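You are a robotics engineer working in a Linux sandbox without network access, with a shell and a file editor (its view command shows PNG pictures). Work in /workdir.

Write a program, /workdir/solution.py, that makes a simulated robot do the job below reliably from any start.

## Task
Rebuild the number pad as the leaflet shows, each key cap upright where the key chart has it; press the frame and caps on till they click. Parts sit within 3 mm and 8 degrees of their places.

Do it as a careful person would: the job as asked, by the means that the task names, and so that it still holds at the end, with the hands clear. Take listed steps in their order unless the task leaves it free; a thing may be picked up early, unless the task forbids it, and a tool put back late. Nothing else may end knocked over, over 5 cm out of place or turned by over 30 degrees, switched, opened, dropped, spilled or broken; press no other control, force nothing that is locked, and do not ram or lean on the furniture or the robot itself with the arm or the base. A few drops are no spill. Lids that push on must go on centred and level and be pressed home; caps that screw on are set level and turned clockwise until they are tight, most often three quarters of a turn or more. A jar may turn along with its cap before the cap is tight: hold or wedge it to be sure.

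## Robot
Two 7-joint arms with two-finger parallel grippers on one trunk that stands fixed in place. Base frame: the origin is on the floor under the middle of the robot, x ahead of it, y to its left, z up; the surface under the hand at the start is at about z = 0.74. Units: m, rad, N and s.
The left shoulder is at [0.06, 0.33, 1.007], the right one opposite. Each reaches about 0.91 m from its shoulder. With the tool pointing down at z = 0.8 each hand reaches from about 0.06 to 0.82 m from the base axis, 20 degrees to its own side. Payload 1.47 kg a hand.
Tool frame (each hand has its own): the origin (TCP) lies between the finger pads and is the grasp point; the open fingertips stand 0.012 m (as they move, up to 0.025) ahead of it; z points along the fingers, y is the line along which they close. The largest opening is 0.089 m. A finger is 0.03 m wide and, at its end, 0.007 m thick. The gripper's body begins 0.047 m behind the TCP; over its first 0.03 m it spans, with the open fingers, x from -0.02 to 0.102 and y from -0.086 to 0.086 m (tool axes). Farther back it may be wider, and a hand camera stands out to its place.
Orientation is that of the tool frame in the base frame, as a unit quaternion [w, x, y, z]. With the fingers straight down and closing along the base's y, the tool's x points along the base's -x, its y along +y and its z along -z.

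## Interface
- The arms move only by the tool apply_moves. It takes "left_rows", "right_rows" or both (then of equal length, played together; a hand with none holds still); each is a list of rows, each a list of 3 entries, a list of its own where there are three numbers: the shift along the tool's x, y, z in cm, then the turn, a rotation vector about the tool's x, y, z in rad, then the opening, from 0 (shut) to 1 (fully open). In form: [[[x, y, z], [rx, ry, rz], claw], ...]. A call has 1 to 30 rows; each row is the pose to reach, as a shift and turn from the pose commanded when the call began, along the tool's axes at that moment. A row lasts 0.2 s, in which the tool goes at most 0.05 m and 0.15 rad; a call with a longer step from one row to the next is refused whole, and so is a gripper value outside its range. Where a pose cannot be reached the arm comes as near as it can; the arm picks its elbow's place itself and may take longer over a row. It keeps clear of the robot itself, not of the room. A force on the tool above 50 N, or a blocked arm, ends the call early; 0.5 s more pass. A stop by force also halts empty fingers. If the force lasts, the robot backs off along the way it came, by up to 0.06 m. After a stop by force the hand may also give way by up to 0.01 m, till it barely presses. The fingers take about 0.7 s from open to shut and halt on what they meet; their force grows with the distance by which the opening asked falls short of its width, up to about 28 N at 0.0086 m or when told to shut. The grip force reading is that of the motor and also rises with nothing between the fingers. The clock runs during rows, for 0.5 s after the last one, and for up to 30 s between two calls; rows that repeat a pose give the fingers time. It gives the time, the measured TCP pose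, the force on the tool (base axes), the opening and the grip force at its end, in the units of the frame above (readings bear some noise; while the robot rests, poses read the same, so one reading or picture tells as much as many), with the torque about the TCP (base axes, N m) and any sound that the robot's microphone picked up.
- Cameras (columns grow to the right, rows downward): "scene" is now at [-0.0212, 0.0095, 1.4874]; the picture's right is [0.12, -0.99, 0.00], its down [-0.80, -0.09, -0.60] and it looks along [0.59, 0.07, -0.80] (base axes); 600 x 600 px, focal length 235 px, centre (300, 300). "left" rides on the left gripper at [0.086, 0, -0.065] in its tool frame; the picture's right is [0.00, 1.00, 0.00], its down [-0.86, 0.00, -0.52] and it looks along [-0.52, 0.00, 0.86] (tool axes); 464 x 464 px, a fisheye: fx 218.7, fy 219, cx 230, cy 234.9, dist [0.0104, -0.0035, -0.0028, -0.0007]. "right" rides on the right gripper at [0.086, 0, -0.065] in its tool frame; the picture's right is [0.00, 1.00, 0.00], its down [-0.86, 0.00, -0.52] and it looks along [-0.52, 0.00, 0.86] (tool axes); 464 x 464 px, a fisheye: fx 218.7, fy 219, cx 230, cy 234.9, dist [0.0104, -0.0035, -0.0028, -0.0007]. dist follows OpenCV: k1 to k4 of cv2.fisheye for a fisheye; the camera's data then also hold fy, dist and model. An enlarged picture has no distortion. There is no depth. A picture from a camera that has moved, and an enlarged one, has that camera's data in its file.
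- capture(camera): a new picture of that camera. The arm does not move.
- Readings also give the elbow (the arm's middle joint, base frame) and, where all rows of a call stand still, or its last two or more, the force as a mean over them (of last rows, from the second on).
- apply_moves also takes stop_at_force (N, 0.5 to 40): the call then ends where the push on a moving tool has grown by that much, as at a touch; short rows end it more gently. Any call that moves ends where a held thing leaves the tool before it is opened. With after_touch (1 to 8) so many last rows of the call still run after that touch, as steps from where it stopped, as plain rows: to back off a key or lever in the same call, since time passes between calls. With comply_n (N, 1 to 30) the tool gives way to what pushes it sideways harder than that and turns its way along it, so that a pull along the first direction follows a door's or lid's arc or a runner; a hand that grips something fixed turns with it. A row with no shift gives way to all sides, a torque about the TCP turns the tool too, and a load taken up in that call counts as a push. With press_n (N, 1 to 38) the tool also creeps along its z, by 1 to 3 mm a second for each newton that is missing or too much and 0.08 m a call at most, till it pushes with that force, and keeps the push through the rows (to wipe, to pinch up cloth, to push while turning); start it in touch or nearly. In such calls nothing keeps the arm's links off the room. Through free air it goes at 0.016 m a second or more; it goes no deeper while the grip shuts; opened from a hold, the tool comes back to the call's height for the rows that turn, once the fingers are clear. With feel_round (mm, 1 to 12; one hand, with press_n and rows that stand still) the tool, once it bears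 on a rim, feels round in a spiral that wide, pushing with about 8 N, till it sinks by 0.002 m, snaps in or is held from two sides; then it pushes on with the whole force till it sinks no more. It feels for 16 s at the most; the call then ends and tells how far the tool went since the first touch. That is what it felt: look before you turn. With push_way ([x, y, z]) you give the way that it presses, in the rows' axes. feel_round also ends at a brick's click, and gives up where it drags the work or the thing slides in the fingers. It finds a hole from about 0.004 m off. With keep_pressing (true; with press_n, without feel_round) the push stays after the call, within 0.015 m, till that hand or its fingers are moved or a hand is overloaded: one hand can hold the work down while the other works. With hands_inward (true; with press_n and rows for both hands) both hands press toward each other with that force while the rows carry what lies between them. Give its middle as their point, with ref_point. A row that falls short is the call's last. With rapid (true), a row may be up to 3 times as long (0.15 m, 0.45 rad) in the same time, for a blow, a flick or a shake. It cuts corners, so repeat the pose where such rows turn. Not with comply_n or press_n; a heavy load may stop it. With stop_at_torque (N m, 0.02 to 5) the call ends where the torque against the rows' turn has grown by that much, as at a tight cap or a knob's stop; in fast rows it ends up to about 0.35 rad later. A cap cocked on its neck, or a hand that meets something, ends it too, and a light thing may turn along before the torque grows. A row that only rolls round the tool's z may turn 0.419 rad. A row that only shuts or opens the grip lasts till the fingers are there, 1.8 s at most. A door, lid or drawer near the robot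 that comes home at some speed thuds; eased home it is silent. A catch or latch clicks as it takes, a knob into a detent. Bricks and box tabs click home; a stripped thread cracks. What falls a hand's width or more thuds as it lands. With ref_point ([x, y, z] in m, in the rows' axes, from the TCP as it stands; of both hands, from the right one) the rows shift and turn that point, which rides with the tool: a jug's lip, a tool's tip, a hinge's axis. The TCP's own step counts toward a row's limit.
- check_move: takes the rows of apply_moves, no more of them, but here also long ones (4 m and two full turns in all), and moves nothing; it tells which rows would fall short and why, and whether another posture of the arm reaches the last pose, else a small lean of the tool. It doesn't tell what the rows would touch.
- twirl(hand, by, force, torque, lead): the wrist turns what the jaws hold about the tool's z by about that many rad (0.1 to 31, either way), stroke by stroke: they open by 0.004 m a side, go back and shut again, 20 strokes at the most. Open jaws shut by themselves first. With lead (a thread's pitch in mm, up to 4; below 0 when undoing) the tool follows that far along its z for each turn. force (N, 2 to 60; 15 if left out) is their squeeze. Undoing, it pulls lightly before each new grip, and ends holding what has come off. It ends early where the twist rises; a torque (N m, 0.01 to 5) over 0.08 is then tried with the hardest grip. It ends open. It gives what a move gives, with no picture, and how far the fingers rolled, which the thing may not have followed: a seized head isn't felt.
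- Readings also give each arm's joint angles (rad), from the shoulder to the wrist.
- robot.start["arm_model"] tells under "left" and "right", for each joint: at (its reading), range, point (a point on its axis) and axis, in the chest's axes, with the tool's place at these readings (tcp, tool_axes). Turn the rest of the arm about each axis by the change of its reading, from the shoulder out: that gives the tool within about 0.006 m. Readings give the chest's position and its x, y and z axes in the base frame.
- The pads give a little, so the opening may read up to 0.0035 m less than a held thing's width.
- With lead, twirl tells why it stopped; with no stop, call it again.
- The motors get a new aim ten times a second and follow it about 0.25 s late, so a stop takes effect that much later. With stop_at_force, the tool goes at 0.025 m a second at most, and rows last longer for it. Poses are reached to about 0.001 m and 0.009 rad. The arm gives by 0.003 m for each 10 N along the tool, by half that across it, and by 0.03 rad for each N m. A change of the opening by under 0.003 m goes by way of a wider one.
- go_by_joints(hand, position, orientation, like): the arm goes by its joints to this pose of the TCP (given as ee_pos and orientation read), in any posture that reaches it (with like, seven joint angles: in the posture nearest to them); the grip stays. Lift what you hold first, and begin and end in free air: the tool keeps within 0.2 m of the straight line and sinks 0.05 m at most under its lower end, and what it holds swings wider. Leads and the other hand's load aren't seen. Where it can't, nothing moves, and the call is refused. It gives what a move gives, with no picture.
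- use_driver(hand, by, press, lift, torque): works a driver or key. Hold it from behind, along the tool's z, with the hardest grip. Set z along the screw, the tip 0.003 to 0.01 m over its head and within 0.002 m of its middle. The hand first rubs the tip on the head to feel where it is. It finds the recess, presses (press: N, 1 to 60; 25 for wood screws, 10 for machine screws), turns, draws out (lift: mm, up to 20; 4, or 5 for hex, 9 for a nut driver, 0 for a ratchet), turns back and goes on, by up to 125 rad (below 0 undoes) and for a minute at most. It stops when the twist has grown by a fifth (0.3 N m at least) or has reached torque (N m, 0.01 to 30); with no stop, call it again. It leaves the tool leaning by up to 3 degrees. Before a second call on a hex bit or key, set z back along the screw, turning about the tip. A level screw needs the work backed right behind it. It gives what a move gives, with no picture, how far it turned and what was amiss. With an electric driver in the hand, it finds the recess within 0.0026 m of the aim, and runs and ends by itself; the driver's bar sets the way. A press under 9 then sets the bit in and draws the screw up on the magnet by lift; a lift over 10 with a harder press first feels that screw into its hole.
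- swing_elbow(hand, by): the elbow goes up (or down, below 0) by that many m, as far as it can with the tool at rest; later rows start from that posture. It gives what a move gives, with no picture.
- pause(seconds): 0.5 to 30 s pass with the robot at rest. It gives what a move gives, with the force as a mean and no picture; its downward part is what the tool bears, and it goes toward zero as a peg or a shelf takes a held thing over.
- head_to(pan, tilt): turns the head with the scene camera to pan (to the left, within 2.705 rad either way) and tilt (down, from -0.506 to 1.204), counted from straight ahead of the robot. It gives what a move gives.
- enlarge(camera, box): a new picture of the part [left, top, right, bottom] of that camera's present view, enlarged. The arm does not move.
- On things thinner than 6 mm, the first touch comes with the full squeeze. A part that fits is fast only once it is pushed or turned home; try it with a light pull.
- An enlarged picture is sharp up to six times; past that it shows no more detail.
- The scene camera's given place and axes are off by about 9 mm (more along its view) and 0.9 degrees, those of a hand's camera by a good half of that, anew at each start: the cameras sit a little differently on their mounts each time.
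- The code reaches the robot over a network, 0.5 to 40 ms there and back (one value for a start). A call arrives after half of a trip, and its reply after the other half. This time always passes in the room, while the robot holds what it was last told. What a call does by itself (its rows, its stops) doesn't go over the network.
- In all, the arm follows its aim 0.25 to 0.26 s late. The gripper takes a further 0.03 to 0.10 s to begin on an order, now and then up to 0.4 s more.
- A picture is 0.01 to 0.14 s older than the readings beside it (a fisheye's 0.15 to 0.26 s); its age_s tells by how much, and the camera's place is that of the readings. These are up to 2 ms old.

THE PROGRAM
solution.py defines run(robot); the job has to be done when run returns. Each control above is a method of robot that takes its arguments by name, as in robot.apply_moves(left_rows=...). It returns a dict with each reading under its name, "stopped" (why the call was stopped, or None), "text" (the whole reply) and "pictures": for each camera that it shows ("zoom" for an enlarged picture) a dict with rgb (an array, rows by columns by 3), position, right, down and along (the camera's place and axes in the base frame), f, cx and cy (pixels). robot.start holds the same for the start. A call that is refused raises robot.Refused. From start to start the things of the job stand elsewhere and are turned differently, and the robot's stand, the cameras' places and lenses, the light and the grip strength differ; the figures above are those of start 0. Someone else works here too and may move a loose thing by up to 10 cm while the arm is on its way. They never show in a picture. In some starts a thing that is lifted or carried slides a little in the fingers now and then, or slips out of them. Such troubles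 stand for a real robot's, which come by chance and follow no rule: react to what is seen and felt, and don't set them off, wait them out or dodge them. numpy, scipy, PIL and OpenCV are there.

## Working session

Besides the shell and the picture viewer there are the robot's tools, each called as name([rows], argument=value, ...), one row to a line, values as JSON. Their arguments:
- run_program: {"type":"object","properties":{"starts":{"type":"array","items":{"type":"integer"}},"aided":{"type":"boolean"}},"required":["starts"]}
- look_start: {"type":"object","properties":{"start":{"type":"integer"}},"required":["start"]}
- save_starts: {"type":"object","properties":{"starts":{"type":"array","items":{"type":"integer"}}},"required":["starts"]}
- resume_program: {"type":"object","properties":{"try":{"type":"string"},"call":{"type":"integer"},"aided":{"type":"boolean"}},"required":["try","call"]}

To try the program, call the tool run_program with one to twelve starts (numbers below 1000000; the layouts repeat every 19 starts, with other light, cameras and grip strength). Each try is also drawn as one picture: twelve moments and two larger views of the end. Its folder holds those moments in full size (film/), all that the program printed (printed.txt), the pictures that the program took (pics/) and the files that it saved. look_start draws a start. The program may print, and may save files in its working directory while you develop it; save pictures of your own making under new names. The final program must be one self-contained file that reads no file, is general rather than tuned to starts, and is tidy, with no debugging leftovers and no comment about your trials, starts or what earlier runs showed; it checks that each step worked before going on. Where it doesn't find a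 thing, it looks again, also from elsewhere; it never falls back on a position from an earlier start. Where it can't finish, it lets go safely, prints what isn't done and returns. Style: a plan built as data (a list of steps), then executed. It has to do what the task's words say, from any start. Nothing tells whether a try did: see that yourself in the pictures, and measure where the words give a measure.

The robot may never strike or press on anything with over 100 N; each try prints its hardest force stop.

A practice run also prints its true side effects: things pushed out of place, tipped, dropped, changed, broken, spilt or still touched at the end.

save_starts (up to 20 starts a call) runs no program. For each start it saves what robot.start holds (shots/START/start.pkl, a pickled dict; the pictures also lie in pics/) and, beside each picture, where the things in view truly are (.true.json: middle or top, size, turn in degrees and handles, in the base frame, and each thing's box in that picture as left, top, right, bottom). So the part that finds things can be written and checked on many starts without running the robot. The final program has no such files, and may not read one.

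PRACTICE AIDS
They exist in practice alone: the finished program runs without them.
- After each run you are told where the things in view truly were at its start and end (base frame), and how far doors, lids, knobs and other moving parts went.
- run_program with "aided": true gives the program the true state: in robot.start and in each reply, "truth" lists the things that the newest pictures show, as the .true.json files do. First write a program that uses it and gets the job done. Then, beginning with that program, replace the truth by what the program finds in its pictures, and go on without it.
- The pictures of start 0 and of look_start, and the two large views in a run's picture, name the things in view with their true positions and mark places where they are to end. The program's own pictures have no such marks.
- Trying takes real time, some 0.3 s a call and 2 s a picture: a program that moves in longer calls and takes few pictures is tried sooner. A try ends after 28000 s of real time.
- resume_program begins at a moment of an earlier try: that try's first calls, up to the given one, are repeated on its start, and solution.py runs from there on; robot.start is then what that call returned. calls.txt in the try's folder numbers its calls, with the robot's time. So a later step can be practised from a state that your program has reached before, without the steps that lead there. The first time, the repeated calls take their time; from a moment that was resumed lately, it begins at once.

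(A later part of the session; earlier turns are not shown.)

View /workdir/runs/037_start95/film.png

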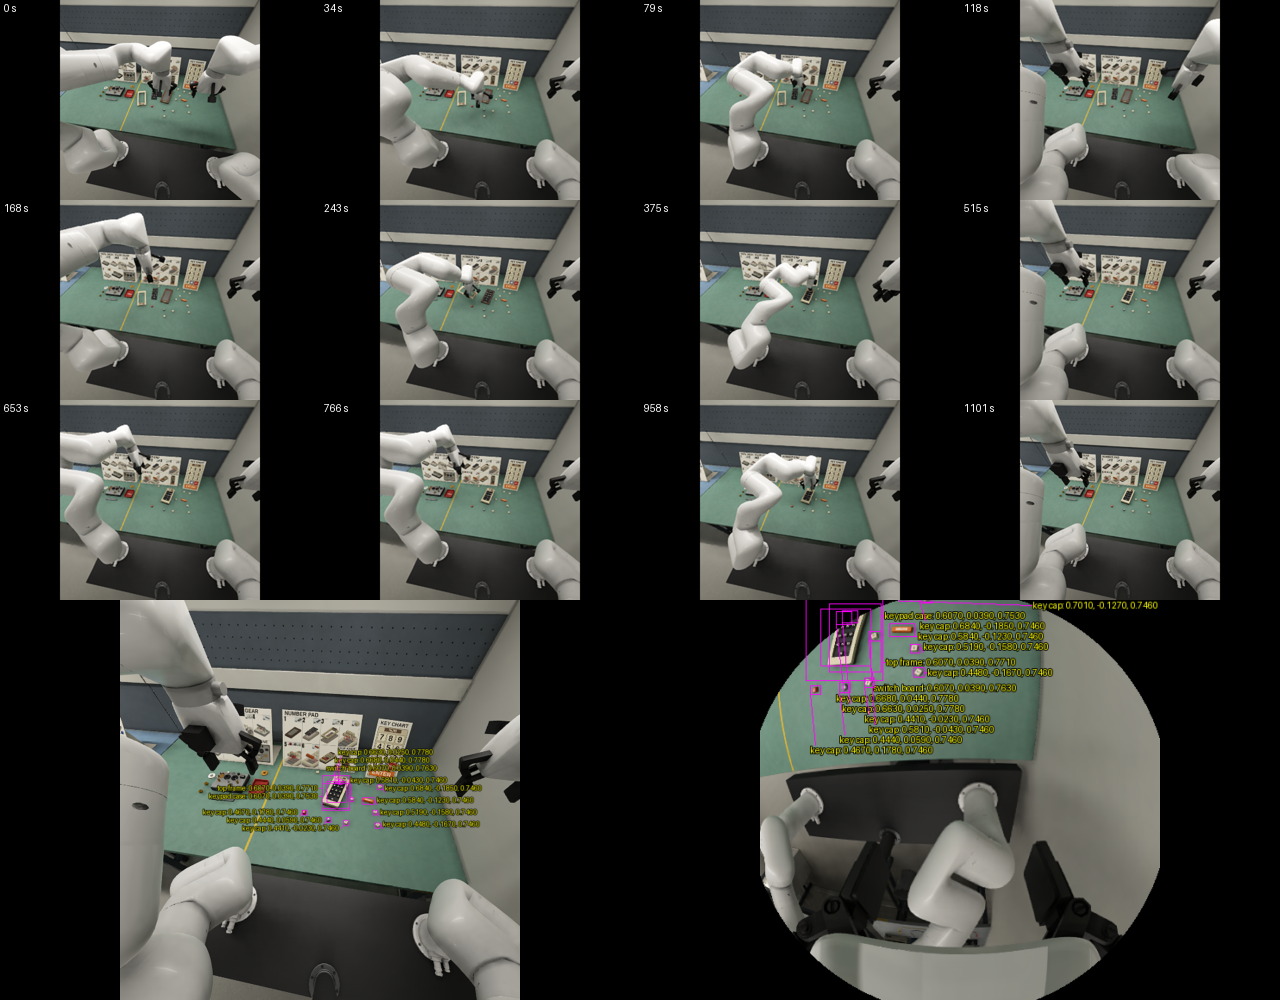

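```bash
cd /workdir && cp solution.py backup/solution_037.py && rm -rf backup/dev_037 && mkdir backup/dev_037 && cp dev/*.py backup/dev_037/; wc -l dev/p*.py; cat dev/p7.py
```

```text
  134 dev/p1.py
  138 dev/p2.py
  273 dev/p3.py
  111 dev/p4.py
  123 dev/p5.py
  190 dev/p5b.py
  202 dev/p6.py
  608 dev/p7.py
 1779 total


# --------------------------------------------------------------------------------------------- job

PARTS = ["board", "frame", *KEYS]  # in the leaflet's order
STATIONS = [("left", 0.6, 0.2), ("left", 0.6, -0.02), ("right", 0.6, -0.2),  # these three show the whole bench
            ("right", 0.5, 0.03), ("right", 0.5, -0.26), ("left", 0.5, 0.28), ("left", 0.66, 0.1)]
STANCES = [(-2.3, -0.045, 0, 0.12), (0, -0.045, 0.07, 0.12), (0, -0.045, 0, 0.2), (0, -0.045, -0.07, 0.12),
           (2.3, -0.045, 0, 0.12)]  # for calibrating
NEARBY = box(60, 60, 0, 20)
FAINT = 0.08  # a fallen part that scores less is not taken as seen
SQUEEZE = 18 * MM  # gives the full grip; were wide fingers to shut on nothing, their tips would swing into the bench
PLATE_ONLY = Shape(17.7, (96, 198), SHAPES["case"].boxes, [PLATE])

# How a part is fitted: the height to line it up at, the push, how far short of its seat the fingers may leave it,
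# and where the fingertips press it home.
Fitting = namedtuple("Fitting", "approach force short spots")
FITTINGS = {"board": Fitting(0.012, 9, 3 * MM, []), "frame": Fitting(0.021, 16, 3.3 * MM, [(0, 0.081), (0, -0.083)]),
            **{key: Fitting(0.015, 9, (6 if key in CHART[0] else 4) * MM, [(0, 0)]) for key in KEYS}}


class Job:
    def __init__(self, robot):
        self.robot = robot
        self.hands = {side: Hand(robot, side) for side in ("left", "right")}
        self.bench = Bench()
        self.planner = Planner(self.bench, list(self.hands.values()))
        self.wanted = []  # what a survey has to find
        self.fitted = []
        self.unsure = set()  # fitted, but not yet known to be home
        self.carried = None  # name, grip and former place of the part in a hand
        self.strays = {}  # parts that may lie anyhow, and about where
        self.random = np.random.default_rng(0)

    # ---- moving

    def get_ready(self):
        """Swings the elbows inward; the right arm, next to the wall, goes by way of the middle."""
        left, right = self.hands.values()
        for hand in (left, right):
            if hand is right and not right.resting:
                right.hop(tool_at(0.43, -0.02, 0.34, 0, 0, np.pi + 0.7), np.array([0, 0.02, 0.7, 1.7, 0, 1.43, 0]))
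            hand.hop(hand.rest, hand.posture(hand.rest))

    def travel(self, hand, goal):
        """Takes the hand through free air to the goal, with the other one out of the way."""
        for other in self.hands.values():
            if other is not hand and not other.resting and goal is not hand.rest:
                self.travel(other, other.rest)
        distance, angle = apart(hand.tool, goal)
        if distance < 0.02 and angle < 0.2:
            return hand.go(goal)
        *way, last = self.planner.way(hand, goal)
        for joints in way:
            hand.hop(hand.forward(joints)[0], joints)
        hand.hop(goal, last)

    def clear_hands(self):
        for hand in self.hands.values():
            if not hand.resting:
                self.travel(hand, hand.rest)

    # ---- looking

    def picture_of(self, hand, shape, place, margin):
        return hand.photograph(mapped(place, corners(widened(shape.bounds, margin))))

    def survey(self, names):
        """Finds all these parts."""
        self.wanted = list(names)
        if missing := self.take_stock():
            raise Trouble(f"nothing is seen of {', '.join(missing)}")

    def take_stock(self):
        """Looks over the bench from above for the wanted parts and maps what else is on it. Tells which are missing."""
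        former, bench = self.bench, Bench(self.bench.shapes)
        for count, (side, x, y) in enumerate(STATIONS):
            if count >= 3 and set(self.wanted) <= set(bench.places):
                break
            hand = self.hands[side]
            tool = tool_at(0, 0, 0, -0.25 * hand.sign, 0, hand.sign * np.pi / 2)
            self.travel(hand, pose([x, y, 0.4] - mapped(tool, hand.mount[:3, 3]), tool[:3, :3]))
            hand.set_fingers(OPEN)
            self.scan(hand, bench, hand.photograph(corners(box(720, 520, 0, 0)) + [x + 0.01, y + 0.025 * hand.sign, 0]))
        missing = [name for name in self.wanted if name not in bench.places]
        bench.note_changes(former, complete=not missing)
        bench.map_room()
        self.bench = self.planner.bench = bench
        return missing

    def scan(self, hand, bench, view):
        """Takes a closer look at everything in the view that could be a part not found yet."""
        for name in [name for name in self.wanted if name not in KEYS and name not in bench.places]:
            shape = {name: bench.shapes[name]}
            rough = search(view, shape, lying(*view.camera[:2, 3], 0), 0.33, ALL_ROUND, 4 * MM)[0]
            if rough.score > 0.3:
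                close = self.picture_of(hand, shape[name], rough.place, 0.035)
                freedom = ANYHOW if hand.mount is hand.given_mount else ON_BENCH
                match = recognise(close, shape, rough.place, 0.035, EITHER_WAY, freedom, hand.screens())
                if match:
                    bench.places[name] = lying(*match.place[:2, 3], heading(match.place[:, 0]))
        unexplained, caps = ~bench.sort_cells(view)[0], {name: SHAPES[name] for name in self.wanted if name in KEYS}
        for _ in range(3):
            known = len(bench.places)
            for spot, span in bench.blobs(unexplained & ~bench.outlines(view.camera[:3, 3])):
                if set(caps) <= set(bench.places) or bench.bare[bench.disc(spot, 4 * MM)].min(initial=1) > 0:
                    continue
                close = hand.photograph(corners(box(30 + 2 * span / MM, 30 + 2 * span / MM, 0, 13)) + [*spot, 0])
                match = recognise(close, caps, lying(*spot, 0), max(span - 5 * MM, 0.012), ALL_ROUND)
                if match and match.name not in bench.places:
                    bench.places[match.name] = match.place
                else:
                    bench.glimpses += [] if match else [spot]
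                    unexplained &= ~bench.disc(spot, span)
            if len(bench.places) == known:
                break
        bench.enter(view)

    def feel_bench(self):
        """Touches a bare spot of the bench with each hand to learn its height."""
        levels = []
        for hand in self.hands.values():
            tools = (tool_at(*spot, tip_length(0), 0, 0, hand.sign * np.pi / 2)
                     for spot in self.bench.bare_spots([0.45, 0.1 * hand.sign]))
            tool = next((tool for tool in tools if self.planner.room_for(hand, tool, 0, (0, 0.1)) > 0.015), None)
            if tool is None:
                raise Trouble("there is no bare spot on the bench")
            self.travel(hand, raised(tool, 0.1))
            hand.go(raised(tool, 0.025), opening=0)
            if hand.move(raised(tool, -0.025), step=1.5 * MM, stop=3):
                raise Trouble("the bench is not felt where it should be")
            hand.settle()
            levels.append(hand.reading[2, 3] - tip_length(0))
            hand.go(raised(tool, 0.025), step=0.01)
            hand.go(raised(tool, 0.1), opening=OPEN)
        if np.ptp(levels) > 2 * MM:
            raise Trouble("the hands feel the bench at different heights")
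        for hand, level in zip(self.hands.values(), levels):
            hand.aim, hand.level = raised(hand.aim, hand.level - level), level

    def stand_over(self, hand, middle, *stance):
        tool = self.planner.vantage(hand, middle, *stance)
        if tool is None:
            raise Trouble(f"the {hand.side} hand has no room to look down from")
        self.travel(hand, tool)

    def nearer_hand(self, point):
        return self.hands["left" if point[1] > 0 else "right"]

    def calibrate(self, side):
        """Finds where the camera truly sits on the hand, from several views of the case."""
        hand, case, shape = self.hands[side], self.bench.places["case"], SHAPES["case"]
        views, places = [], []
        for stance in STANCES:
            self.stand_over(hand, case[:3, 3], *stance)
            views.append(self.picture_of(hand, shape, case, 0.025))
            rough = max((search(views[-1], {"case": shape}, raised(case, height), 0.04, NEARLY, 2 * MM)[0]
                         for height in np.linspace(-0.03, 0.03, 7)), key=lambda match: match.score)
            places.append(fit(views[-1], shape, rough.place, 5 * MM, ANYHOW, hand.screens())[0])
        for model, reach in ((shape, 3 * MM), (PLATE_ONLY, 1.5 * MM)):
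            hand.mount, case, _ = mount_from(hand, views, places)
            places, shares = zip(*(fit(view, model, case, reach, ANYHOW, [(view.tool, gripper_blocks(OPEN))])
                                   for view in views))
        hand.mount, case, miss = mount_from(hand, views, places)
        if miss > 0.9 * MM or min(shares) < 0.7:
            hand.mount = hand.given_mount
            raise Trouble(f"the {side} camera's views of the case don't agree")
        self.bench.places["case"] = case

    def measure_case(self):
        """Takes a close look at the case from above."""
        hand = self.nearer_hand(self.bench.places["case"][:3, 3])
        self.stand_over(hand, self.bench.places["case"][:3, 3], 0, -0.045, 0, 0.15)
        self.inspect(hand, "case")
        return hand

    def inspect(self, hand, name):
        """Looks at a part from close by. Tells whether it lies about as was thought."""
        thought = self.bench.places[name]
        view = self.picture_of(hand, self.bench.shapes[name], thought, 0.012)
        rivals = [key for key in KEYS if key in self.wanted] if name in KEYS else [name]
        turns = SQUARELY if name in KEYS else NEARLY
        shapes = {rival: self.bench.shapes[rival] for rival in rivals}
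        match = recognise(view, shapes, thought, 0.01, turns, screens=hand.screens())
        if match is None or match.name != name:
            raise Trouble(f"{name} is not where it was")
        self.bench.places[name] = match.place
        distance, angle = apart(thought, match.place)
        return distance < 5 * MM and angle < 0.15

    def check_pad(self, hand, name):
        """Measures where the case lies, from what shows of it round the held part."""
        shape, thought = self.bench.shapes["case"], self.bench.places["case"]
        around = np.clip(corners(box(110, 110, -12, 12)) + SEATS[name], *widened(shape.bounds, 3 * MM))
        view = hand.photograph(mapped(thought, around if name in KEYS else corners(shape.bounds)), widest=1.0)
        place, share = fit(view, shape, thought, 2 * MM, screens=hand.screens())
        if share < 0.55:
            raise Trouble("the pad is not where it was")
        if name != "board":  # which hides too much of the case for an exact measure
            self.bench.places["case"] = place

    def check_grip(self, hand):
        """Measures how the part sits in the fingers."""
        self.check_hold(hand)
        view = hand.photograph(mapped(hand.tool @ hand.grip, corners(widened(hand.held.bounds, 0.008))), widest=1.2)
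        guess = thought = view.tool @ hand.grip
        if hand.held.legend:
            guess = search(view, {"held": hand.held}, thought, 0.008, [0], 0.25 * MM)[0].place
        slack = max(0.7 * MM, apart(guess, thought)[0]) if hand.held.legend else 3 * MM
        place, share = fit(view, hand.held, guess, (1 if hand.held.legend else 4) * MM,
                           np.array([2 * slack, 2 * slack, slack, 0.04, 0.04, 0.03]), hand.screens()[:1])
        distance, angle = apart(place, view.tool @ inv(self.carried[1].tool))
        if share < 0.5 or angle > 0.15 or distance > 9 * MM:
            raise Trouble(f"{self.carried[0]} sits badly in the fingers")
        hand.grip = inv(view.tool) @ place

    # ---- handling

    def pick_up(self, name, pick, lift=LIFT):
        """Looks at the part once more, grips it and lifts it. Tells whether that worked."""
        _, hand, grip = pick
        height = LOOK * (1 if name in KEYS else 1.5)
        self.travel(hand, hand.within_reach(backed(self.bench.places[name] @ grip.tool, height)))
        if not self.inspect(hand, name):
            return False
        tool = self.bench.places[name] @ grip.tool
        above = backed(tool, self.bench.shapes[name].size[2] + 4 * MM)
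        hand.go(backed(above, 0.015), opening=grip.opening)
        hand.align(above)
        if hand.move(tool, step=2.5 * MM, stop=4):
            hand.set_fingers(max(grip.width - SQUEEZE, 0))
            if -4.5 * MM < hand.gap - grip.width < 2 * MM:
                self.carried = name, grip, self.bench.places.pop(name)
                hand.held, hand.grip = self.bench.shapes[name], inv(grip.tool)
                hand.go(backed(tool, lift), step=0.015)
                self.check_hold(hand)
                return True
            hand.set_fingers(grip.opening)
        self.planner.failures[hand, id(grip)] += 1
        hand.go(backed(hand.aim, LOOK))
        return False

    def check_hold(self, hand):
        if hand.gap < self.carried[1].width - 7 * MM:
            raise Trouble(f"{self.carried[0]} has slipped out of the fingers")

    def release(self, hand, play, height):
        hand.set_fingers(hand.gap + play)
        hand.held = hand.grip = self.carried = None
        hand.go(backed(hand.aim, min(height, 0.02)), step=0.01)
        hand.go(backed(hand.aim, max(height - 0.02, 0)))

    def set_down(self, hand, spot, lift=LIFT):
        name, grip, _ = self.carried
        tool = spot @ grip.tool
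        self.travel(hand, backed(tool, lift))
        self.check_hold(hand)
        if hand.move(backed(tool, 0.008), step=4 * MM, stop=6):
            hand.move(raised(tool, -1 * MM), step=1.5 * MM, stop=3)
        self.bench.places[name] = spot
        if name in self.strays:
            self.strays[name] = spot[:3, 3]
        self.release(hand, 0.01, LOOK)

    def move_aside(self, name, suits):
        """Puts the part on a free spot that suits, unless a closer look changes the picture."""
        here = self.bench.places[name]
        for pick in self.planner.picks(name, here, final=False)[:8]:
            spot = self.planner.spot_for(name, here, pick.hand, pick.grip, suits)
            if spot is not None:
                lift = 0.01 if name == "case" else LIFT
                if self.pick_up(name, pick, lift):
                    self.set_down(pick.hand, spot, lift)
                return
        if name in KEYS:
            self.strays[name] = here[:3, 3]
        raise Trouble(f"no hand can get at {name} where it lies")

    def bring_case_near(self):
        """Moves the case a little nearer if the hands could not stand upright over all of it."""
        left = [name for name in PARTS if name in self.wanted]
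        for _ in range(8):
            if self.planner.workable(self.bench.places["case"], left, 3 * MM):
< truncated lines 294-315 >
...       if not picks:
                self.move_aside(name, lambda spot: self.planner.handy(name, spot))
            elif self.pick_up(name, picks[0]):
                return picks[0].hand
        raise Trouble(f"{name} could not be gripped")

    def seat(self, name):
        return self.bench.places["case"] @ pose(SEATS[name])

    def insert(self, hand, name):
        """Lowers the held part onto its seat, feeling for the way in if it catches."""
        fitting, clicks = FITTINGS[name], hand.clicks

        def tool(height):
            return raised(self.seat(name) @ inv(hand.grip), height)

        def seated():
            if hand.clicks > clicks:
                return True
            self.check_hold(hand)
            return hand.tool[2, 3] < tool(fitting.short)[2, 3]

        self.travel(hand, tool(LIFT))
        for attempt in range(4):
            self.check_grip(hand)
            hand.go(tool(fitting.approach + 4 * MM), step=5 * MM, stop=4)
            self.check_pad(hand, name)
            hand.align(tool(fitting.approach))
            self.check_hold(hand)
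            if name in KEYS:
                hand.move(tool(1.5 * MM), step=1.5 * MM, stop=4)
            else:
                hand.push(tool(0), fitting.force)
            if not seated() and (attempt or name not in KEYS):
                hand.feel_round(fitting.force)
            if seated():
                return
            hand.go(raised(hand.aim, 0.022), step=0.01)
        raise Trouble(f"{name} does not go onto its seat")

    def note_fitted(self, name, fitted):
        source, target = (self.wanted, self.fitted) if fitted else (self.fitted, self.wanted)
        source.remove(name)
        target.append(name)
        self.unsure.add(name)
        self.bench.shapes["case"] = pad_with(tuple(self.fitted))

    def clicks_owing(self):
        """How many of the fitted parts have not been heard to click, or have been heard to come loose."""
        return sum(name != "board" for name in self.fitted) - sum(hand.clicks for hand in self.hands.values())

    def press(self, name, force):
        """Presses the part home with the shut fingertips."""
        for spot in FITTINGS[name].spots:
            top = max(high[2] for low, high in SHAPES[name].blocks if ((low[:2] <= spot) & (spot <= high[:2])).all())
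            hand, tool = self.planner.presser(self.seat(name) @ pose((*spot, top)))
            self.travel(hand, raised(tool, 0.03))
            hand.go(raised(tool, 0.02), opening=0)
            hand.align(raised(tool, 0.01))
            hand.push(tool, force)
            hand.go(raised(hand.aim, 0.04), step=0.02)

    def sits_home(self, hand, name):
        """Whether the part is seen on its seat."""
        seat, shape = self.seat(name), SHAPES[name]
        view = self.picture_of(hand, shape, seat, 0.008)
        screens = hand.screens() + [(self.bench.places["case"], self.bench.shapes["case"].blocks)] * (name not in KEYS)
        if name in KEYS:
            match = recognise(view, {key: SHAPES[key] for key in KEYS}, seat, 0.005, SQUARELY, screens=screens)
            place = match.place if match and match.name == name else None
        else:
            place, share = fit(view, shape, seat, 3 * MM, screens=screens)
            place = place if share > 0.55 else None
        return place is not None and apart(place, seat)[0] < 2.2 * MM and apart(place, seat)[1] < np.radians(7.5)

    def secure(self, name):
        """Presses the part till it clicks, and the others too if a click is owing; then looks how it sits."""
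        for attempt in range(3):
            for part in self.fitted[::-1] if attempt else [name]:
                if self.clicks_owing() > 0 or not attempt and name in KEYS:
                    self.press(part, FITTINGS[part].force * (1 + attempt / 2))
            hand = min(self.hands.values(), key=lambda hand: hand.resting)
            if attempt or name not in KEYS:
                hand = self.measure_case()
            else:
                self.travel(hand, hand.within_reach(raised(hand.aim, 0.13 - hand.aim[2, 3])))
            if self.sits_home(hand, name) and self.clicks_owing() <= 0:
                return self.unsure.remove(name)
        if name != "frame" or self.clicks_owing() > 0:
            self.note_fitted(name, False)
            self.strays[name] = self.seat(name)[:3, 3]
        raise Trouble(f"{name} does not sit home")

    def install(self, last):
        """Fits a part, and before it any that had to come off again, and makes sure that each is home."""
        for name in PARTS[:PARTS.index(last) + 1]:
            if name not in self.fitted:
                self.bring_case_near()
                hand = self.fetch(name)
                self.insert(hand, name)
                self.note_fitted(name, True)
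                self.release(hand, 4 * MM if name in KEYS else 9 * MM, 0.03)
            if name in self.unsure:
                self.secure(name)

    def check_all(self):
        """Looks the finished pad over, and sees to whatever is not in its place."""
        hand = self.measure_case()
        self.unsure |= {name for name in self.fitted[1:] if not self.sits_home(hand, name)}
        self.install(PARTS[-1])

    # ---- putting things right

    def look_round(self, name, frame, region):
        """Looks from four sides for a part with its middle in a box in that frame. Gives the match and the views."""
        middle = mapped(frame, region.mean(0))
        hand, views = self.nearer_hand(middle), []
        for roll in sorted((-2.3, -0.8, 0.8, 2.3), reverse=hand.joints[6] < 0):
            tool = self.planner.vantage(hand, middle, roll, 0, 0, 0.12 if name in KEYS else 0.18)
            if tool is not None:
                self.travel(hand, tool)
                hand.set_fingers(OPEN)
                views.append(hand.photograph(mapped(frame, corners(widened(region, SHAPES[name].size.max() * 0.7)))))
        if len(views) < 2:
            return Match(0, name, frame), views
        return locate(views, Terrain(self.bench, middle, name), name, frame, region, self.random), views

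    def trace(self, name):
        """About where a fallen part is: at something new on the bench, on the pad, or near where it was lost."""
        lost, surveyed = self.strays[name], self.bench.places.pop(name, None)
        leads, matches = [(1, lying(*lost[:2], 0), box(160, 160, 0, 20))], []
        if surveyed is not None:
            leads += [(0, surveyed, NEARBY)]
            matches += [Match(FAINT, name, surveyed)]
        if name in KEYS:
            leads += [(0.25, self.bench.places["case"], widened(self.bench.shapes["case"].bounds, 0.025))]
            leads += [(norm(spot - lost), pose(spot), NEARBY) for spot in self.bench.oddities]
        for _, frame, region in sorted(leads, key=lambda lead: lead[0]):
            matches.append(self.look_round(name, frame, region)[0])
            if matches[-1].score > 0.3:
                break
        return max(matches, key=lambda match: match.score).place

    def upright_in(self, views, name, place):
        """The exact pose of a part near that place if the views show it right side up, or else None."""
        if name in KEYS:
            caps = {key: SHAPES[key] for key in KEYS if key in self.wanted}
            guess = lying(*mapped(place, SHAPES[name].middle)[:2], 0)
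            matches = (recognise(view, caps, guess, 5 * MM, ALL_ROUND) for view in views)
            match = next(filter(None, matches), None)
        else:
            matches = (recognise(view, {name: SHAPES[name]}, place, 0.01, EITHER_WAY, ANYHOW,
                                 [(view.tool, gripper_blocks(OPEN))]) for view in views)
            match = max(filter(None, matches), key=lambda match: match.score, default=None)
        return match and match.place

    def sight(self, name):
        """Makes out how a fallen part lies. Tells whether it lies upright on the bench, where it can be taken."""
        shape, thought = SHAPES[name], self.bench.places.pop(name)
        (score, _, place), views = self.look_round(name, pose(mapped(thought, shape.middle) - NEARBY.mean(0)), NEARBY)
        if score < FAINT:  # its colour doesn't show, but its edges may
            place = thought
        on_bench = mapped(place, shape.middle)[2] < (0.012 if name in KEYS else shape.middle[2] + 2 * MM)
        exact = self.upright_in(views, name, place) if on_bench or name not in KEYS else None
        if exact is not None:
            self.bench.places[name] = exact
            return on_bench and bool(self.planner.picks(name, exact, final=False))
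        if score < FAINT:
            raise Trouble(f"nothing is seen of {name}")
        if name in KEYS and on_bench and place[2, 2] > 0.9:  # no legend shows, so it lies face down
            place = place @ pose(2 * shape.middle, DOWN)
        self.bench.places[name] = place
        return on_bench and name not in KEYS

    def pinch(self, name, rescue):
        """Takes up a cap from wherever it is and lays it down in the open, turned toward upright."""
        (hand, pinch, grip, spot), place = rescue, self.bench.places[name]
        top = mapped(place, SHAPES[name].skin)[:, 2].max()
        clear = top + 3 * MM - mapped(pinch.tool, gripper_skin(round(pinch.opening, 3)))[:, 2].min()
        self.travel(hand, raised(pinch.tool, LOOK))
        hand.go(raised(pinch.tool, clear + 0.012), opening=pinch.opening)
        hand.align(raised(pinch.tool, clear))
        if not hand.move(pinch.tool, step=2 * MM, stop=4):
            hand.go(raised(hand.aim, 1.5 * MM))
        if hand.tool[2, 3] < pinch.tool[2, 3] + 3 * MM:
            hand.set_fingers(0)
        if 8 * MM < hand.gap < pinch.opening - 2 * MM:
            self.carried = name, grip._replace(width=hand.gap), spot
            hand.held, hand.grip = SHAPES[name], inv(pinch.tool) @ self.bench.places.pop(name)
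            hand.go(raised(pinch.tool, LIFT), step=0.01)
            self.set_down(hand, spot)
        else:
            hand.set_fingers(pinch.opening)
            hand.go(raised(hand.aim, LOOK), step=0.02)

    def free_cap(self, name, patience):
        """Pinches a fallen cap. If the fingers get too little hold, the last fitted cap beside it comes off first."""
        rescue, last = self.planner.rescue(name, self.random), self.fitted[-1] if self.fitted else None
        if (last in KEYS and apart(self.seat(last), self.bench.places[name])[0] < 0.04
                and (rescue is None or rescue.pinch.cost > patience)):
            self.note_fitted(last, False)
            self.bench.places[last] = self.seat(last)
            self.strays[last] = self.seat(last)[:3, 3]
            name, rescue = last, self.planner.rescue(last, self.random)
        if rescue is None:
            raise Trouble(f"no hand can get at {name}")
        self.pinch(name, rescue)

    def retrieve(self, name):
        """Finds a fallen part and lays it upright on the bench."""
        if name in KEYS:
            self.measure_case()
        self.bench.places[name] = self.trace(name)
        for attempt in range(7):
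            if self.sight(name):
                del self.strays[name]
                return
            if name in KEYS:
                self.free_cap(name, 20 - 2 * attempt)
            else:
                self.move_aside(name, lambda spot: True)
        raise Trouble(f"{name} cannot be laid upright")

    def free_hands(self):
        """Draws the hands back and sets down what they hold."""
        for hand in self.hands.values():
            hand.settled = False
            hand.settle()
            hand.aim = hand.tool
            if hand.held and hand.gap < self.carried[1].width - 7 * MM:
                self.strays[self.carried[0]] = (hand.tool @ hand.grip)[:3, 3]
                hand.held = hand.grip = self.carried = None
            if hand.tool[2, 3] < 0.1:
                hand.move(raised(hand.aim, 0.1 - hand.tool[2, 3]), step=0.015)
            if hand.held:
                name, grip, former = self.carried
                spot = self.planner.spot_for(name, former, hand, grip, lambda spot: True)
                self.set_down(hand, former if spot is None else spot)

    def let_go(self):
        """Lowers whatever a hand still holds till it touches, and opens the fingers."""
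        for hand in self.hands.values():
            if hand.held:
                hand.move(raised(hand.aim, -hand.aim[2, 3]), step=2 * MM, stop=3)
                self.release(hand, 0.01, LOOK)

    def recover(self):
        """Frees the hands, takes stock of the bench afresh and retrieves what has fallen."""
        self.free_hands()
        missing = self.take_stock()
        for name in PARTS:
            if name in missing or name in self.strays:
                self.strays.setdefault(name, self.bench.places.get(name, self.seat(name))[:3, 3])
                self.retrieve(name)
                missing = self.take_stock()
        if missing:
            raise Trouble(f"nothing is seen of {', '.join(missing)}")
        if len(self.wanted) > 1:
            self.measure_case()


# -------------------------------------------------------------------------------------------- plan

Step = namedtuple("Step", "aim action arguments")
PLAN = [
    Step("bring the arms into their working postures", Job.get_ready, ()),
    Step("find the case", Job.survey, (["case"],)),
    Step("feel the bench's height", Job.feel_bench, ()),
    Step("calibrate the left camera", Job.calibrate, ("left",)),
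    Step("calibrate the right camera", Job.calibrate, ("right",)),
    Step("find all parts", Job.survey, (["case", *PARTS],)),
    Step("measure where the case lies", Job.measure_case, ()),
    Step("set the switch board on the case's pegs", Job.install, ("board",)),
    Step("press the frame on", Job.install, ("frame",)),
    *(Step(f"press on the cap {key}", Job.install, (key,)) for key in KEYS),
    Step("check the finished pad", Job.check_all, ()),
    Step("take the hands clear", Job.clear_hands, ()),
]
GIVING_UP = [Step("set down what is held", Job.free_hands, ()), Step("let go", Job.let_go, ()), PLAN[-1]]
ATTEMPTS = 8


def carry_out(job, step, remedy=None):
    """Does one step, applying the remedy and trying again after each trouble. Tells whether it got done."""
    for attempt in range(ATTEMPTS):
        try:
            if attempt and remedy:
                remedy(job)
            step.action(job, *step.arguments)
            return True
        except (Trouble, job.robot.Refused) as trouble:
            print(f"Trouble while trying to {step.aim}: {trouble}.")
    return False


def run(robot):
    job = Job(robot)
    for index, step in enumerate(PLAN):
        if not carry_out(job, step, Job.recover):
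            for last in GIVING_UP:
                carry_out(job, last)
            print("Not done:", "; ".join(step.aim for step in PLAN[index:-1] or PLAN[index:]) + ".")
            return
    print("The number pad is rebuilt.")
```

```bash
cd /workdir && cat dev/p5.py dev/p6.py; sed -n 288,320p dev/p7.py
```

```text
# ------------------------------------------------------------------------------------------- bench

CELL = 2.5 * MM
CORNER = np.array([0.16, -0.52, 0.0])  # of the mapped part of the bench
CELLS = np.array([316, 416])
FRONT = 60  # so many rows of cells may lie beyond the bench's front edge
TALL, LOW = 0.30, 0.04  # heights allowed for the leaflets and walls, and for other things lying about


class Bench:
    """What is known of the bench: where the parts lie, and what else is in the way."""

    def __init__(self, shapes=SHAPES):
        self.shapes = dict(shapes)  # the case's shape grows as parts are fitted to it
        self.places = {}
        self.glimpses = []  # where single views showed something of a cap's size that is no upright cap
        self.oddities = []
        self.seen_free = np.zeros(CELLS[::-1], bool)
        self.votes = np.zeros(CELLS[::-1])  # how many more views show something unknown there than show the mat
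        self.bare = np.zeros(CELLS[::-1])  # how far round each cell nothing but the mat was seen
        self.clutter = self.seen_free.copy()  # on or next to foreign things, where no fallen part can be made out
        self.room = np.full((1, 1, 1), 1.0)

    @staticmethod
    def behind(eye, solids):
        """The cells that the solids, each given by its corners, hide from the eye."""
        mask = np.zeros(CELLS[::-1], np.uint8)
        for points in solids:
            flat = eye + (points - eye) * eye[2] / np.maximum(eye[2] - points[:, 2:], MM)
            cv2.fillConvexPoly(mask, cv2.convexHull(np.round((flat - CORNER)[:, :2] / CELL).astype(np.int32)), 1)
        return mask > 0

    def outlines(self, eye):
        """The cells that the parts hide from the eye."""
        return self.behind(eye, (mapped(place, corners(widened(block, 3 * MM)))
                                 for name, place in self.places.items() for block in self.shapes[name].blocks))

    def sort_cells(self, view):
        """The cells in which this view has the mat's hue, and those of which it gives a clear sight."""
        grid = np.stack(np.meshgrid(*map(np.arange, CELLS), [0]), -1)[:, :, 0] * CELL + CORNER
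        red, green, blue = np.log(np.maximum(view.colours(grid), 0) + 8).transpose(2, 0, 1)
        near = norm(grid[..., :2] - view.camera[:2, 3] + [0.08, 0], axis=2) < 0.2
        hues = np.stack([green - red, green - blue], -1)
        mat = (np.abs(hues - np.nanmedian(hues[near], axis=0)) < [0.17, 0.22]).all(2)
        return mat, np.isfinite(green) & ~self.behind(view.camera[:3, 3], view.fingers())

    @staticmethod
    def blobs(mask, least=4):
        """Middle and reach of each patch of the mask that could be a cap or a few of them."""
        labels, _ = ndimage.label(ndimage.binary_opening(mask, np.ones((least, least))))
        patches = [np.argwhere(labels == label)[:, ::-1] * CELL + CORNER[:2] for label in range(1, labels.max() + 1)]
        spans = [norm(patch - patch.mean(0), axis=1).max() for patch in patches]
        return [(patch.mean(0), span) for patch, span in zip(patches, spans) if 1.75 * MM * least < span < 0.055]

    @staticmethod
    def disc(spot, span):
        rows, columns = np.indices(CELLS[::-1])
        return np.hypot(columns * CELL + CORNER[0] - spot[0], rows * CELL + CORNER[1] - spot[1]) < span + CELL

    def enter(self, view):
        """Notes where this view shows the bench to be free of foreign things."""
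        (mat, clear), parts = self.sort_cells(view), self.outlines(view.camera[:3, 3])
        self.seen_free |= mat & clear | parts
        self.votes += np.select([parts, clear & mat, clear, mat], [0, -1, 1, -0.25])  # the fingers may reflect the mat
        room = ndimage.distance_transform_edt(~ndimage.binary_opening(~mat, np.ones((3, 3)))) * CELL
        self.bare = np.maximum(self.bare, room)

    def note_changes(self, former, complete):
        """Notes where something of a cap's size has newly turned up; with all parts found, such a thing is foreign."""
        self.seen_free |= self.votes < 0
        beside_parts = ndimage.binary_dilation(self.outlines(UP * 1e3))
        vacant = former.seen_free & ~former.clutter & ~beside_parts
        agreed = [spot for spot, _ in self.blobs((self.votes > 1) & vacant, least=3)]
        for spot in agreed + [spot for spot in self.glimpses if vacant[self.disc(spot, CELL)].all()]:
            if all(norm(spot - other[:2]) > 0.02 for other in self.oddities):
                self.oddities.append(np.r_[spot, 0])
        if complete:
            things = np.pad(((self.votes > 0) | ~self.seen_free) & ~beside_parts, 3, "edge")
            things = ndimage.binary_opening(ndimage.binary_closing(things, np.ones((3, 3))), np.ones((6, 6)))
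            self.clutter = ndimage.distance_transform_edt(~things)[3:-3, 3:-3] * CELL < 0.018
        else:
            self.clutter, self.seen_free = former.clutter, self.seen_free | former.seen_free
            self.places = {**former.places, **self.places}

    def bare_spots(self, near):
        """Points with bare mat all round them, nearest first."""
        spots = np.argwhere(self.bare > 0.04)[::7, ::-1] * CELL + CORNER[:2]
        return spots[np.argsort(norm(spots - near, axis=1))]

    def map_room(self):
        """Works out the distance to the nearest foreign thing for the space above the bench.

        Whatever runs out of the map at the back or the sides is tall, and leans back if it faces the robot.
        """
        things = ndimage.binary_opening(~self.seen_free, np.ones((4, 4)))
        things[:, :FRONT] = things[:, FRONT, None]
        broad, _ = ndimage.label(ndimage.binary_opening(things, np.ones((10, 10))))
        tall = np.isin(broad, np.setdiff1d(np.r_[broad[0], broad[-1], broad[:, -25:].ravel()], [0]))
        depth = np.cumsum(np.maximum.accumulate(tall, axis=1), axis=1) * CELL
        things &= ndimage.binary_dilation(ndimage.binary_opening(things, np.ones((7, 7))), iterations=3)
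        heights = np.where(depth > 0, np.minimum(3.7 * depth, TALL), things * LOW)
        self.clutter |= depth > 0
        heights = ndimage.maximum_filter(heights, (2, 2))[::2, ::2].T
        levels = np.arange(0, TALL + 0.06, 2 * CELL)
        self.room = ndimage.distance_transform_edt(levels >= heights[..., None]) * 2 * CELL - CELL

    def room_at(self, points):
        cells = np.clip(np.round((points - CORNER) / (2 * CELL)).astype(int), 0, np.array(self.room.shape) - 1)
        return self.room[tuple(cells.T)].min()

    def clearance(self, points, *besides):
        """How near the points come to a part other than those named; foreign things count as 4 mm nearer."""
        nearest = self.room_at(points) - 4 * MM
        points = points[points[:, 2] < 0.08]
        for name, place in self.places.items():
            if name not in besides and len(points):
                gap = distance_to(points, place, self.shapes[name].bounds)
                if gap < 3 * MM:
                    gap = min(distance_to(points, place, block) for block in self.shapes[name].blocks)
                nearest = min(nearest, gap)
        return nearest


# ------------------------------------------------------------------------------------------- grips

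Grip = namedtuple("Grip", "tool width opening rank final")  # final: it also suits fitting the part to the pad
Pick = namedtuple("Pick", "cost hand grip")
Rescue = namedtuple("Rescue", "hand pinch grip spot")
ALONG, ACROSS = (0, np.pi), (np.pi / 2, -np.pi / 2)  # the fingers close along the part's y, or along its x
DETOURS = [(0, 0), (0.09, 0), (0.12, 0), (0.17, 0), (0.17, 0.1), (0.26, 0.1), (0.37, 0), (0.37, 0.15)]  # up to, inward
LOOK, LIFT = 0.085, 0.035  # how far above a part the hand stands to look at it, and to carry it


def grip_at(x, y, low, yaw, width, play, rank, lean=0.0, final=True):
    """A grip in the part's frame, in mm: the fingertips come down to low, leaning about their line of closing."""
    axes = turn(0, 0, yaw) @ DOWN @ turn(0, lean, 0)
    shift = min(10, 25 * abs(lean))  # leaning fingers hold with their lower corner
    tips = np.array([x, y, low + (15 - shift) * abs(np.sin(lean))]) + np.sign(axes[2, 0]) * shift * axes[:, 0]
    tool = pose(tips * MM - tip_length(width * MM) * axes[:, 2], axes)
    return Grip(tool, width * MM, min((width + play) * MM, OPEN), rank + 4 * abs(lean), final and not lean)


@lru_cache
def grips(name):
    """The ways to hold a part."""
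    leans = [0.15, -0.15, 0.3, -0.3, 0.45, -0.45, 0.6, -0.6, 0.75, -0.75]
    if name in KEYS:
        # The fingers keep off the cap's left neighbour, and high enough to clear the row behind.
        shifts = (5, 7) if any(name in row[1:] for row in CHART) else (0, -5, 5)
        low, width = 8 if name in CHART[0] else 6, 16.5
        sides = [(yaw, 18) for yaw in ALONG] + [(yaw, SHAPES[name].size[0] / MM) for yaw in ACROSS]
        return ([grip_at(x, 0, low, yaw, width, 18 - width + play, order / 4 + (play < 12))
                 for order, x in enumerate(shifts) for yaw in ALONG for play in (12, 7)]
                + [grip_at(x * np.cos(yaw), x * np.sin(yaw), 2, yaw, width, play, bool(x) + (play < 12), lean, False)
                   for yaw, width in sides for play in (12, 7)
                   for x in (0, 7, -7) for lean in [0, *leans[:2 if x else None]]])
    low, width, spots = {"case": (2, 86, (0, 10, -10)), "board": (1, 59, (0, 20, -20, 40, -40)),
                         "frame": (3, 86.2, (0, 20, -20, 40, -40))}[name]
    found = [grip_at(0, y, low, yaw, width, 11, abs(y) / 20, lean)
             for y in spots for yaw in ACROSS for lean in [0, *leans[:6]]]
    if name == "board":
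        found += [grip_at(0, y, 2.5, yaw, width, 11, 3) for y in spots for yaw in ACROSS]
    if name == "frame":
        found += [grip_at(0, 81, 15, yaw, 54, 12, 2.5, lean) for yaw in ACROSS for lean in [0, *leans[:6]]]
    return found


class Planner:
    """Chooses hands, grips, free spots and ways from what is known of the bench."""

    def __init__(self, bench, hands):
        self.bench, self.hands = bench, hands
        self.failures = Counter()  # by hand and grip

    def room_for(self, hand, tool, opening, heights, *besides, spare=4 * MM):
        """The clearance of the hand on its way down to that pose from these heights; negative if it can't go there."""
        stops = [backed(tool, height) for height in heights]
        if not all(hand.reaches(stop, spare) for stop in (stops[0], stops[-1])):
            return -1.0
        points = gripper_skin(round(opening, 3))
        if mapped(tool, points[points[:, 2] < -0.02])[:, 2].min() < 8 * MM:
            return -1.0
        return min(self.bench.clearance(mapped(stop, points), *besides) for stop in stops)

    def room_to_pick(self, hand, name, grip, place):
        return self.room_for(hand, place @ grip.tool, grip.opening, (0, 0.012, 0.035, LOOK), name)

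    def room_to_fit(self, hand, name, grip, case, spare=4 * MM):
        seat = case @ pose(SEATS[name])
        return self.room_for(hand, seat @ grip.tool, grip.opening, (0, LIFT), "case", name, spare=spare)

    def picks(self, name, place, final):
        """The ways to take the part from that place, best first; if final, those that can also fit it."""
        ranked = []
        for hand, grip in itertools.product(self.hands, grips(name)):
            if final and not grip.final:
                continue
            room = self.room_to_pick(hand, name, grip, place)
            if final and room > 0:
                room = min(room, self.room_to_fit(hand, name, grip, self.bench.places["case"]))
            if room > 1.5 * MM:
                cost = (grip.rank + 15 * MM / room + 25 * max(0, hand.stretch(place @ grip.tool) - 0.58)
                        + 0.5 * hand.resting + self.failures[hand, id(grip)])
                ranked.append(Pick(cost, hand, grip))
        return sorted(ranked, key=lambda pick: pick.cost)

    def vantage(self, hand, middle, roll, ahead, side, height):
        """The pose from which to look down on a point, leaning and stepping aside as far as it takes; or None."""
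        inward, away = hand.inward(middle), unit((middle - hand.rest[:3, 3] * [1, -1, 1]) * [1, 1, 0])
        for lean, shift in sorted(itertools.product(np.arange(-10, 14) / 20, np.arange(0, 0.13, 0.02)),
                                  key=lambda pair: abs(pair[0]) + 4 * pair[1]):
            tool = (pose(middle + shift * away, turn(*np.cross(UP, inward) * lean))
                    @ tool_at(0, 0, height, 0, 0, heading(inward) + roll) @ pose((ahead, side, 0)))
            if self.room_for(hand, tool, OPEN, (0,)) > 0.03:
                return tool
        return None

    def rescue(self, name, random):
        """A hand, a pinch, a grip and a spot with which a cap can be taken from anywhere and laid in the open."""
        place = self.bench.places[name]
        options = pinches(name, place, Terrain(self.bench, place[:3, 3], name))
        for pinch in sorted(options, key=lambda pinch: pinch.cost * random.uniform(1, 1.1)):
            for hand in sorted(self.hands, key=lambda hand: hand.resting):
                if all(self.room_for(hand, raised(pinch.tool, height), pinch.opening, (0,), *self.bench.places) > 0
                       for height in (0, LOOK)):
                    grip = Grip(pinch.lay, None, pinch.opening + 0.01, 0, False)
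                    spot = self.open_spot(name, hand, grip, hand.posture(pinch.tool))
                    if spot is not None:
                        return Rescue(hand, pinch, grip, spot)
        return None

    def open_spot(self, name, hand, grip, joints):
        """A spot near the cap with ample room, turned so that the arm needs little change from these joint angles."""
        for spot in self.free_spots(name, self.bench.places[name], margin=0.04):
            if hand.stretch(spot @ tool_at(0, 0, 0.03, 0, 0, 0)) < REACH - 0.04:
                turned = [spot @ lying(0, 0, yaw) for yaw in np.radians(range(0, 360, 30))]
                postures = [(hand.posture(spot @ grip.tool), spot) for spot in turned
                            if self.room_to_pick(hand, name, grip, spot) > 5 * MM]
                bent = [(norm(other - joints), spot) for other, spot in postures if other[5] > 0.4]  # at the wrist
                if bent:
                    return min(bent, key=lambda option: option[0])[1]
        return None

    def presser(self, spot):
        """A hand, and the pose in which its shut fingertips rest on that spot of the pad."""
        for lean in (0, 0.1, 0.2):
            options = [(hand, pose(spot[:3, 3], turn(*np.cross(UP, hand.inward(spot[:3, 3])) * lean))
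                        @ tool_at(0, 0, tip_length(0), 0, 0, heading(spot[:, 0]) + yaw))
                       for hand in self.hands for yaw in ALONG]
            options.sort(key=lambda option: option[0].resting * 4 + apart(option[0].tool, option[1])[1])
            for hand, tool in options:
                if self.room_for(hand, tool, 0, (0, 0.04), "case") > 0:
                    return hand, tool
        raise Trouble("no hand can press there")

    def handy(self, name, place):
        """Whether the part would be easy to take from there and fit."""
        return any(pick.cost < 2.5 for pick in self.picks(name, place, final=True))

    def workable(self, case, names, spare):
        """Whether all these parts could be fitted with the case lying there."""
        return all(any(self.room_to_fit(hand, name, grip, case, spare) > 4 * MM
                       for grip in grips(name) if grip.final and grip.rank < 1 for hand in self.hands)
                   for name in names)

    def free_spots(self, name, near, *besides, margin=None):
        """Places for the part with a margin round it, nearest first."""
        grid = np.stack(np.meshgrid(np.arange(0.38, 0.72, 0.01), np.arange(-0.32, 0.33, 0.01)), -1).reshape(-1, 2)
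        for spot in grid[np.argsort(norm(grid - near[:2, 3], axis=1))]:
            place = lying(*spot, heading(near[:, 0]))
            room = self.bench.clearance(mapped(place, self.bench.shapes[name].skin), name, *besides)
            if room > (margin or (0.027 if name in KEYS else 0.018)):
                yield place

    def spot_for(self, name, near, hand, grip, suits):
        """The nearest free spot that suits and where this hand can set the part down with this grip; or None."""
        return next((spot for spot in self.free_spots(name, near)
                     if self.room_to_pick(hand, name, grip, spot) > 5 * MM and suits(spot)), None)

    def way(self, hand, goal):
        """Postures to go through to the goal: the lowest way that keeps clear of everything."""
        last, points = hand.posture(goal), hand.skin()
        if last is None:
            raise Trouble(f"a pose is out of the {hand.side} arm's reach")

        def clearance(joints):
            tool, pivots, _ = hand.forward(joints)
            body = mapped(tool, points)
            return min(self.bench.clearance(body), body[:, 2].min(), *pivots[2:, 1] - WALL_SIDE)

        def above(tool, joints, level, inward):
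            higher = raised(tool, max(0, level - tool[2, 3]))
            found = hand.posture(hand.within_reach(higher, inward * (tool[0, 3] > 0.5)))
            return found if found is None else np.r_[found[:6], np.clip(joints[6] + wrap(found[6] - joints[6]), -3, 3)]

        need = min(0.014, clearance(hand.joints), clearance(last)) - 3 * MM
        hub = np.r_[hand.posture(hand.hub)[:6], (hand.joints[6] + last[6]) / 2]
        for margin, via, (level, inward) in itertools.product((need, min(need, 0)), ([], [hub]), DETOURS):
            stops = [hand.joints, above(hand.tool, hand.joints, level, inward), *via,
                     above(goal, last, level, inward), last]
            way = None if any(stop is None for stop in stops) else self.hops(hand, stops)
            if way is not None and all(
                    clearance(joints) > margin for one, other in zip([hand.joints] + way, way)
                    for joints in np.linspace(one, other, 3 + int(np.abs(other - one) @ [25, 25, 20, 20, 10, 10, 6]))):
                return way
        raise Trouble(f"there is no clear way for the {hand.side} hand")

    @staticmethod
    def hops(hand, stops):
        """Cuts the legs between the postures so short that the joints keep the tool near the straight line."""
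        way = []
        for one, other in zip(stops, stops[1:]):
            start, end = hand.forward(one)[0], hand.forward(other)[0]
            if apart(start, end)[0] < 4 * MM and abs(one[6] - other[6]) < 0.05 and apart(start, end)[1] < 0.05:
                continue
            unrolled = tool_at(*tool_numbers(end)[:5], tool_numbers(start)[5])
            between = tool_way(start, unrolled, 0.14 if min(start[2, 3], end[2, 3]) < 0.14 else 0.35, 0.4)
            for tool, roll in zip(between, np.linspace(one[6], other[6], len(between) + 1)[1:]):
                joints = hand.posture(tool)
                if joints is None:
                    return None
                way.append(np.r_[joints[:6], roll])
        return way[:-1] + [stops[-1]]
                break

            def gap(name, place):
                return distance_to(mapped(place, SHAPES[name].skin), goal, SHAPES["case"].bounds)

            cap = next((key for key in KEYS if key in left and gap(key, self.bench.places[key]) < 0.022), None)
            if cap:
                self.move_aside(cap, lambda spot: gap(cap, spot) > 0.04)
            else:
                self.move_aside("case", lambda spot: self.planner.workable(spot, left, 8 * MM))
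                self.measure_case()
        raise Trouble("the case cannot be brought within reach")

    def fetch(self, name):
        """Takes the part in a grip with which it can be fitted, if need be by way of a handier spot."""
        for _ in range(6):
            picks = self.planner.picks(name, self.bench.places[name], final=True)
            if not picks:
                self.move_aside(name, lambda spot: self.planner.handy(name, spot))
            elif self.pick_up(name, picks[0]):
                return picks[0].hand
        raise Trouble(f"{name} could not be gripped")

    def seat(self, name):
        return self.bench.places["case"] @ pose(SEATS[name])

    def insert(self, hand, name):
        """Lowers the held part onto its seat, feeling for the way in if it catches."""
        fitting, clicks = FITTINGS[name], hand.clicks

        def tool(height):
            return raised(self.seat(name) @ inv(hand.grip), height)
```

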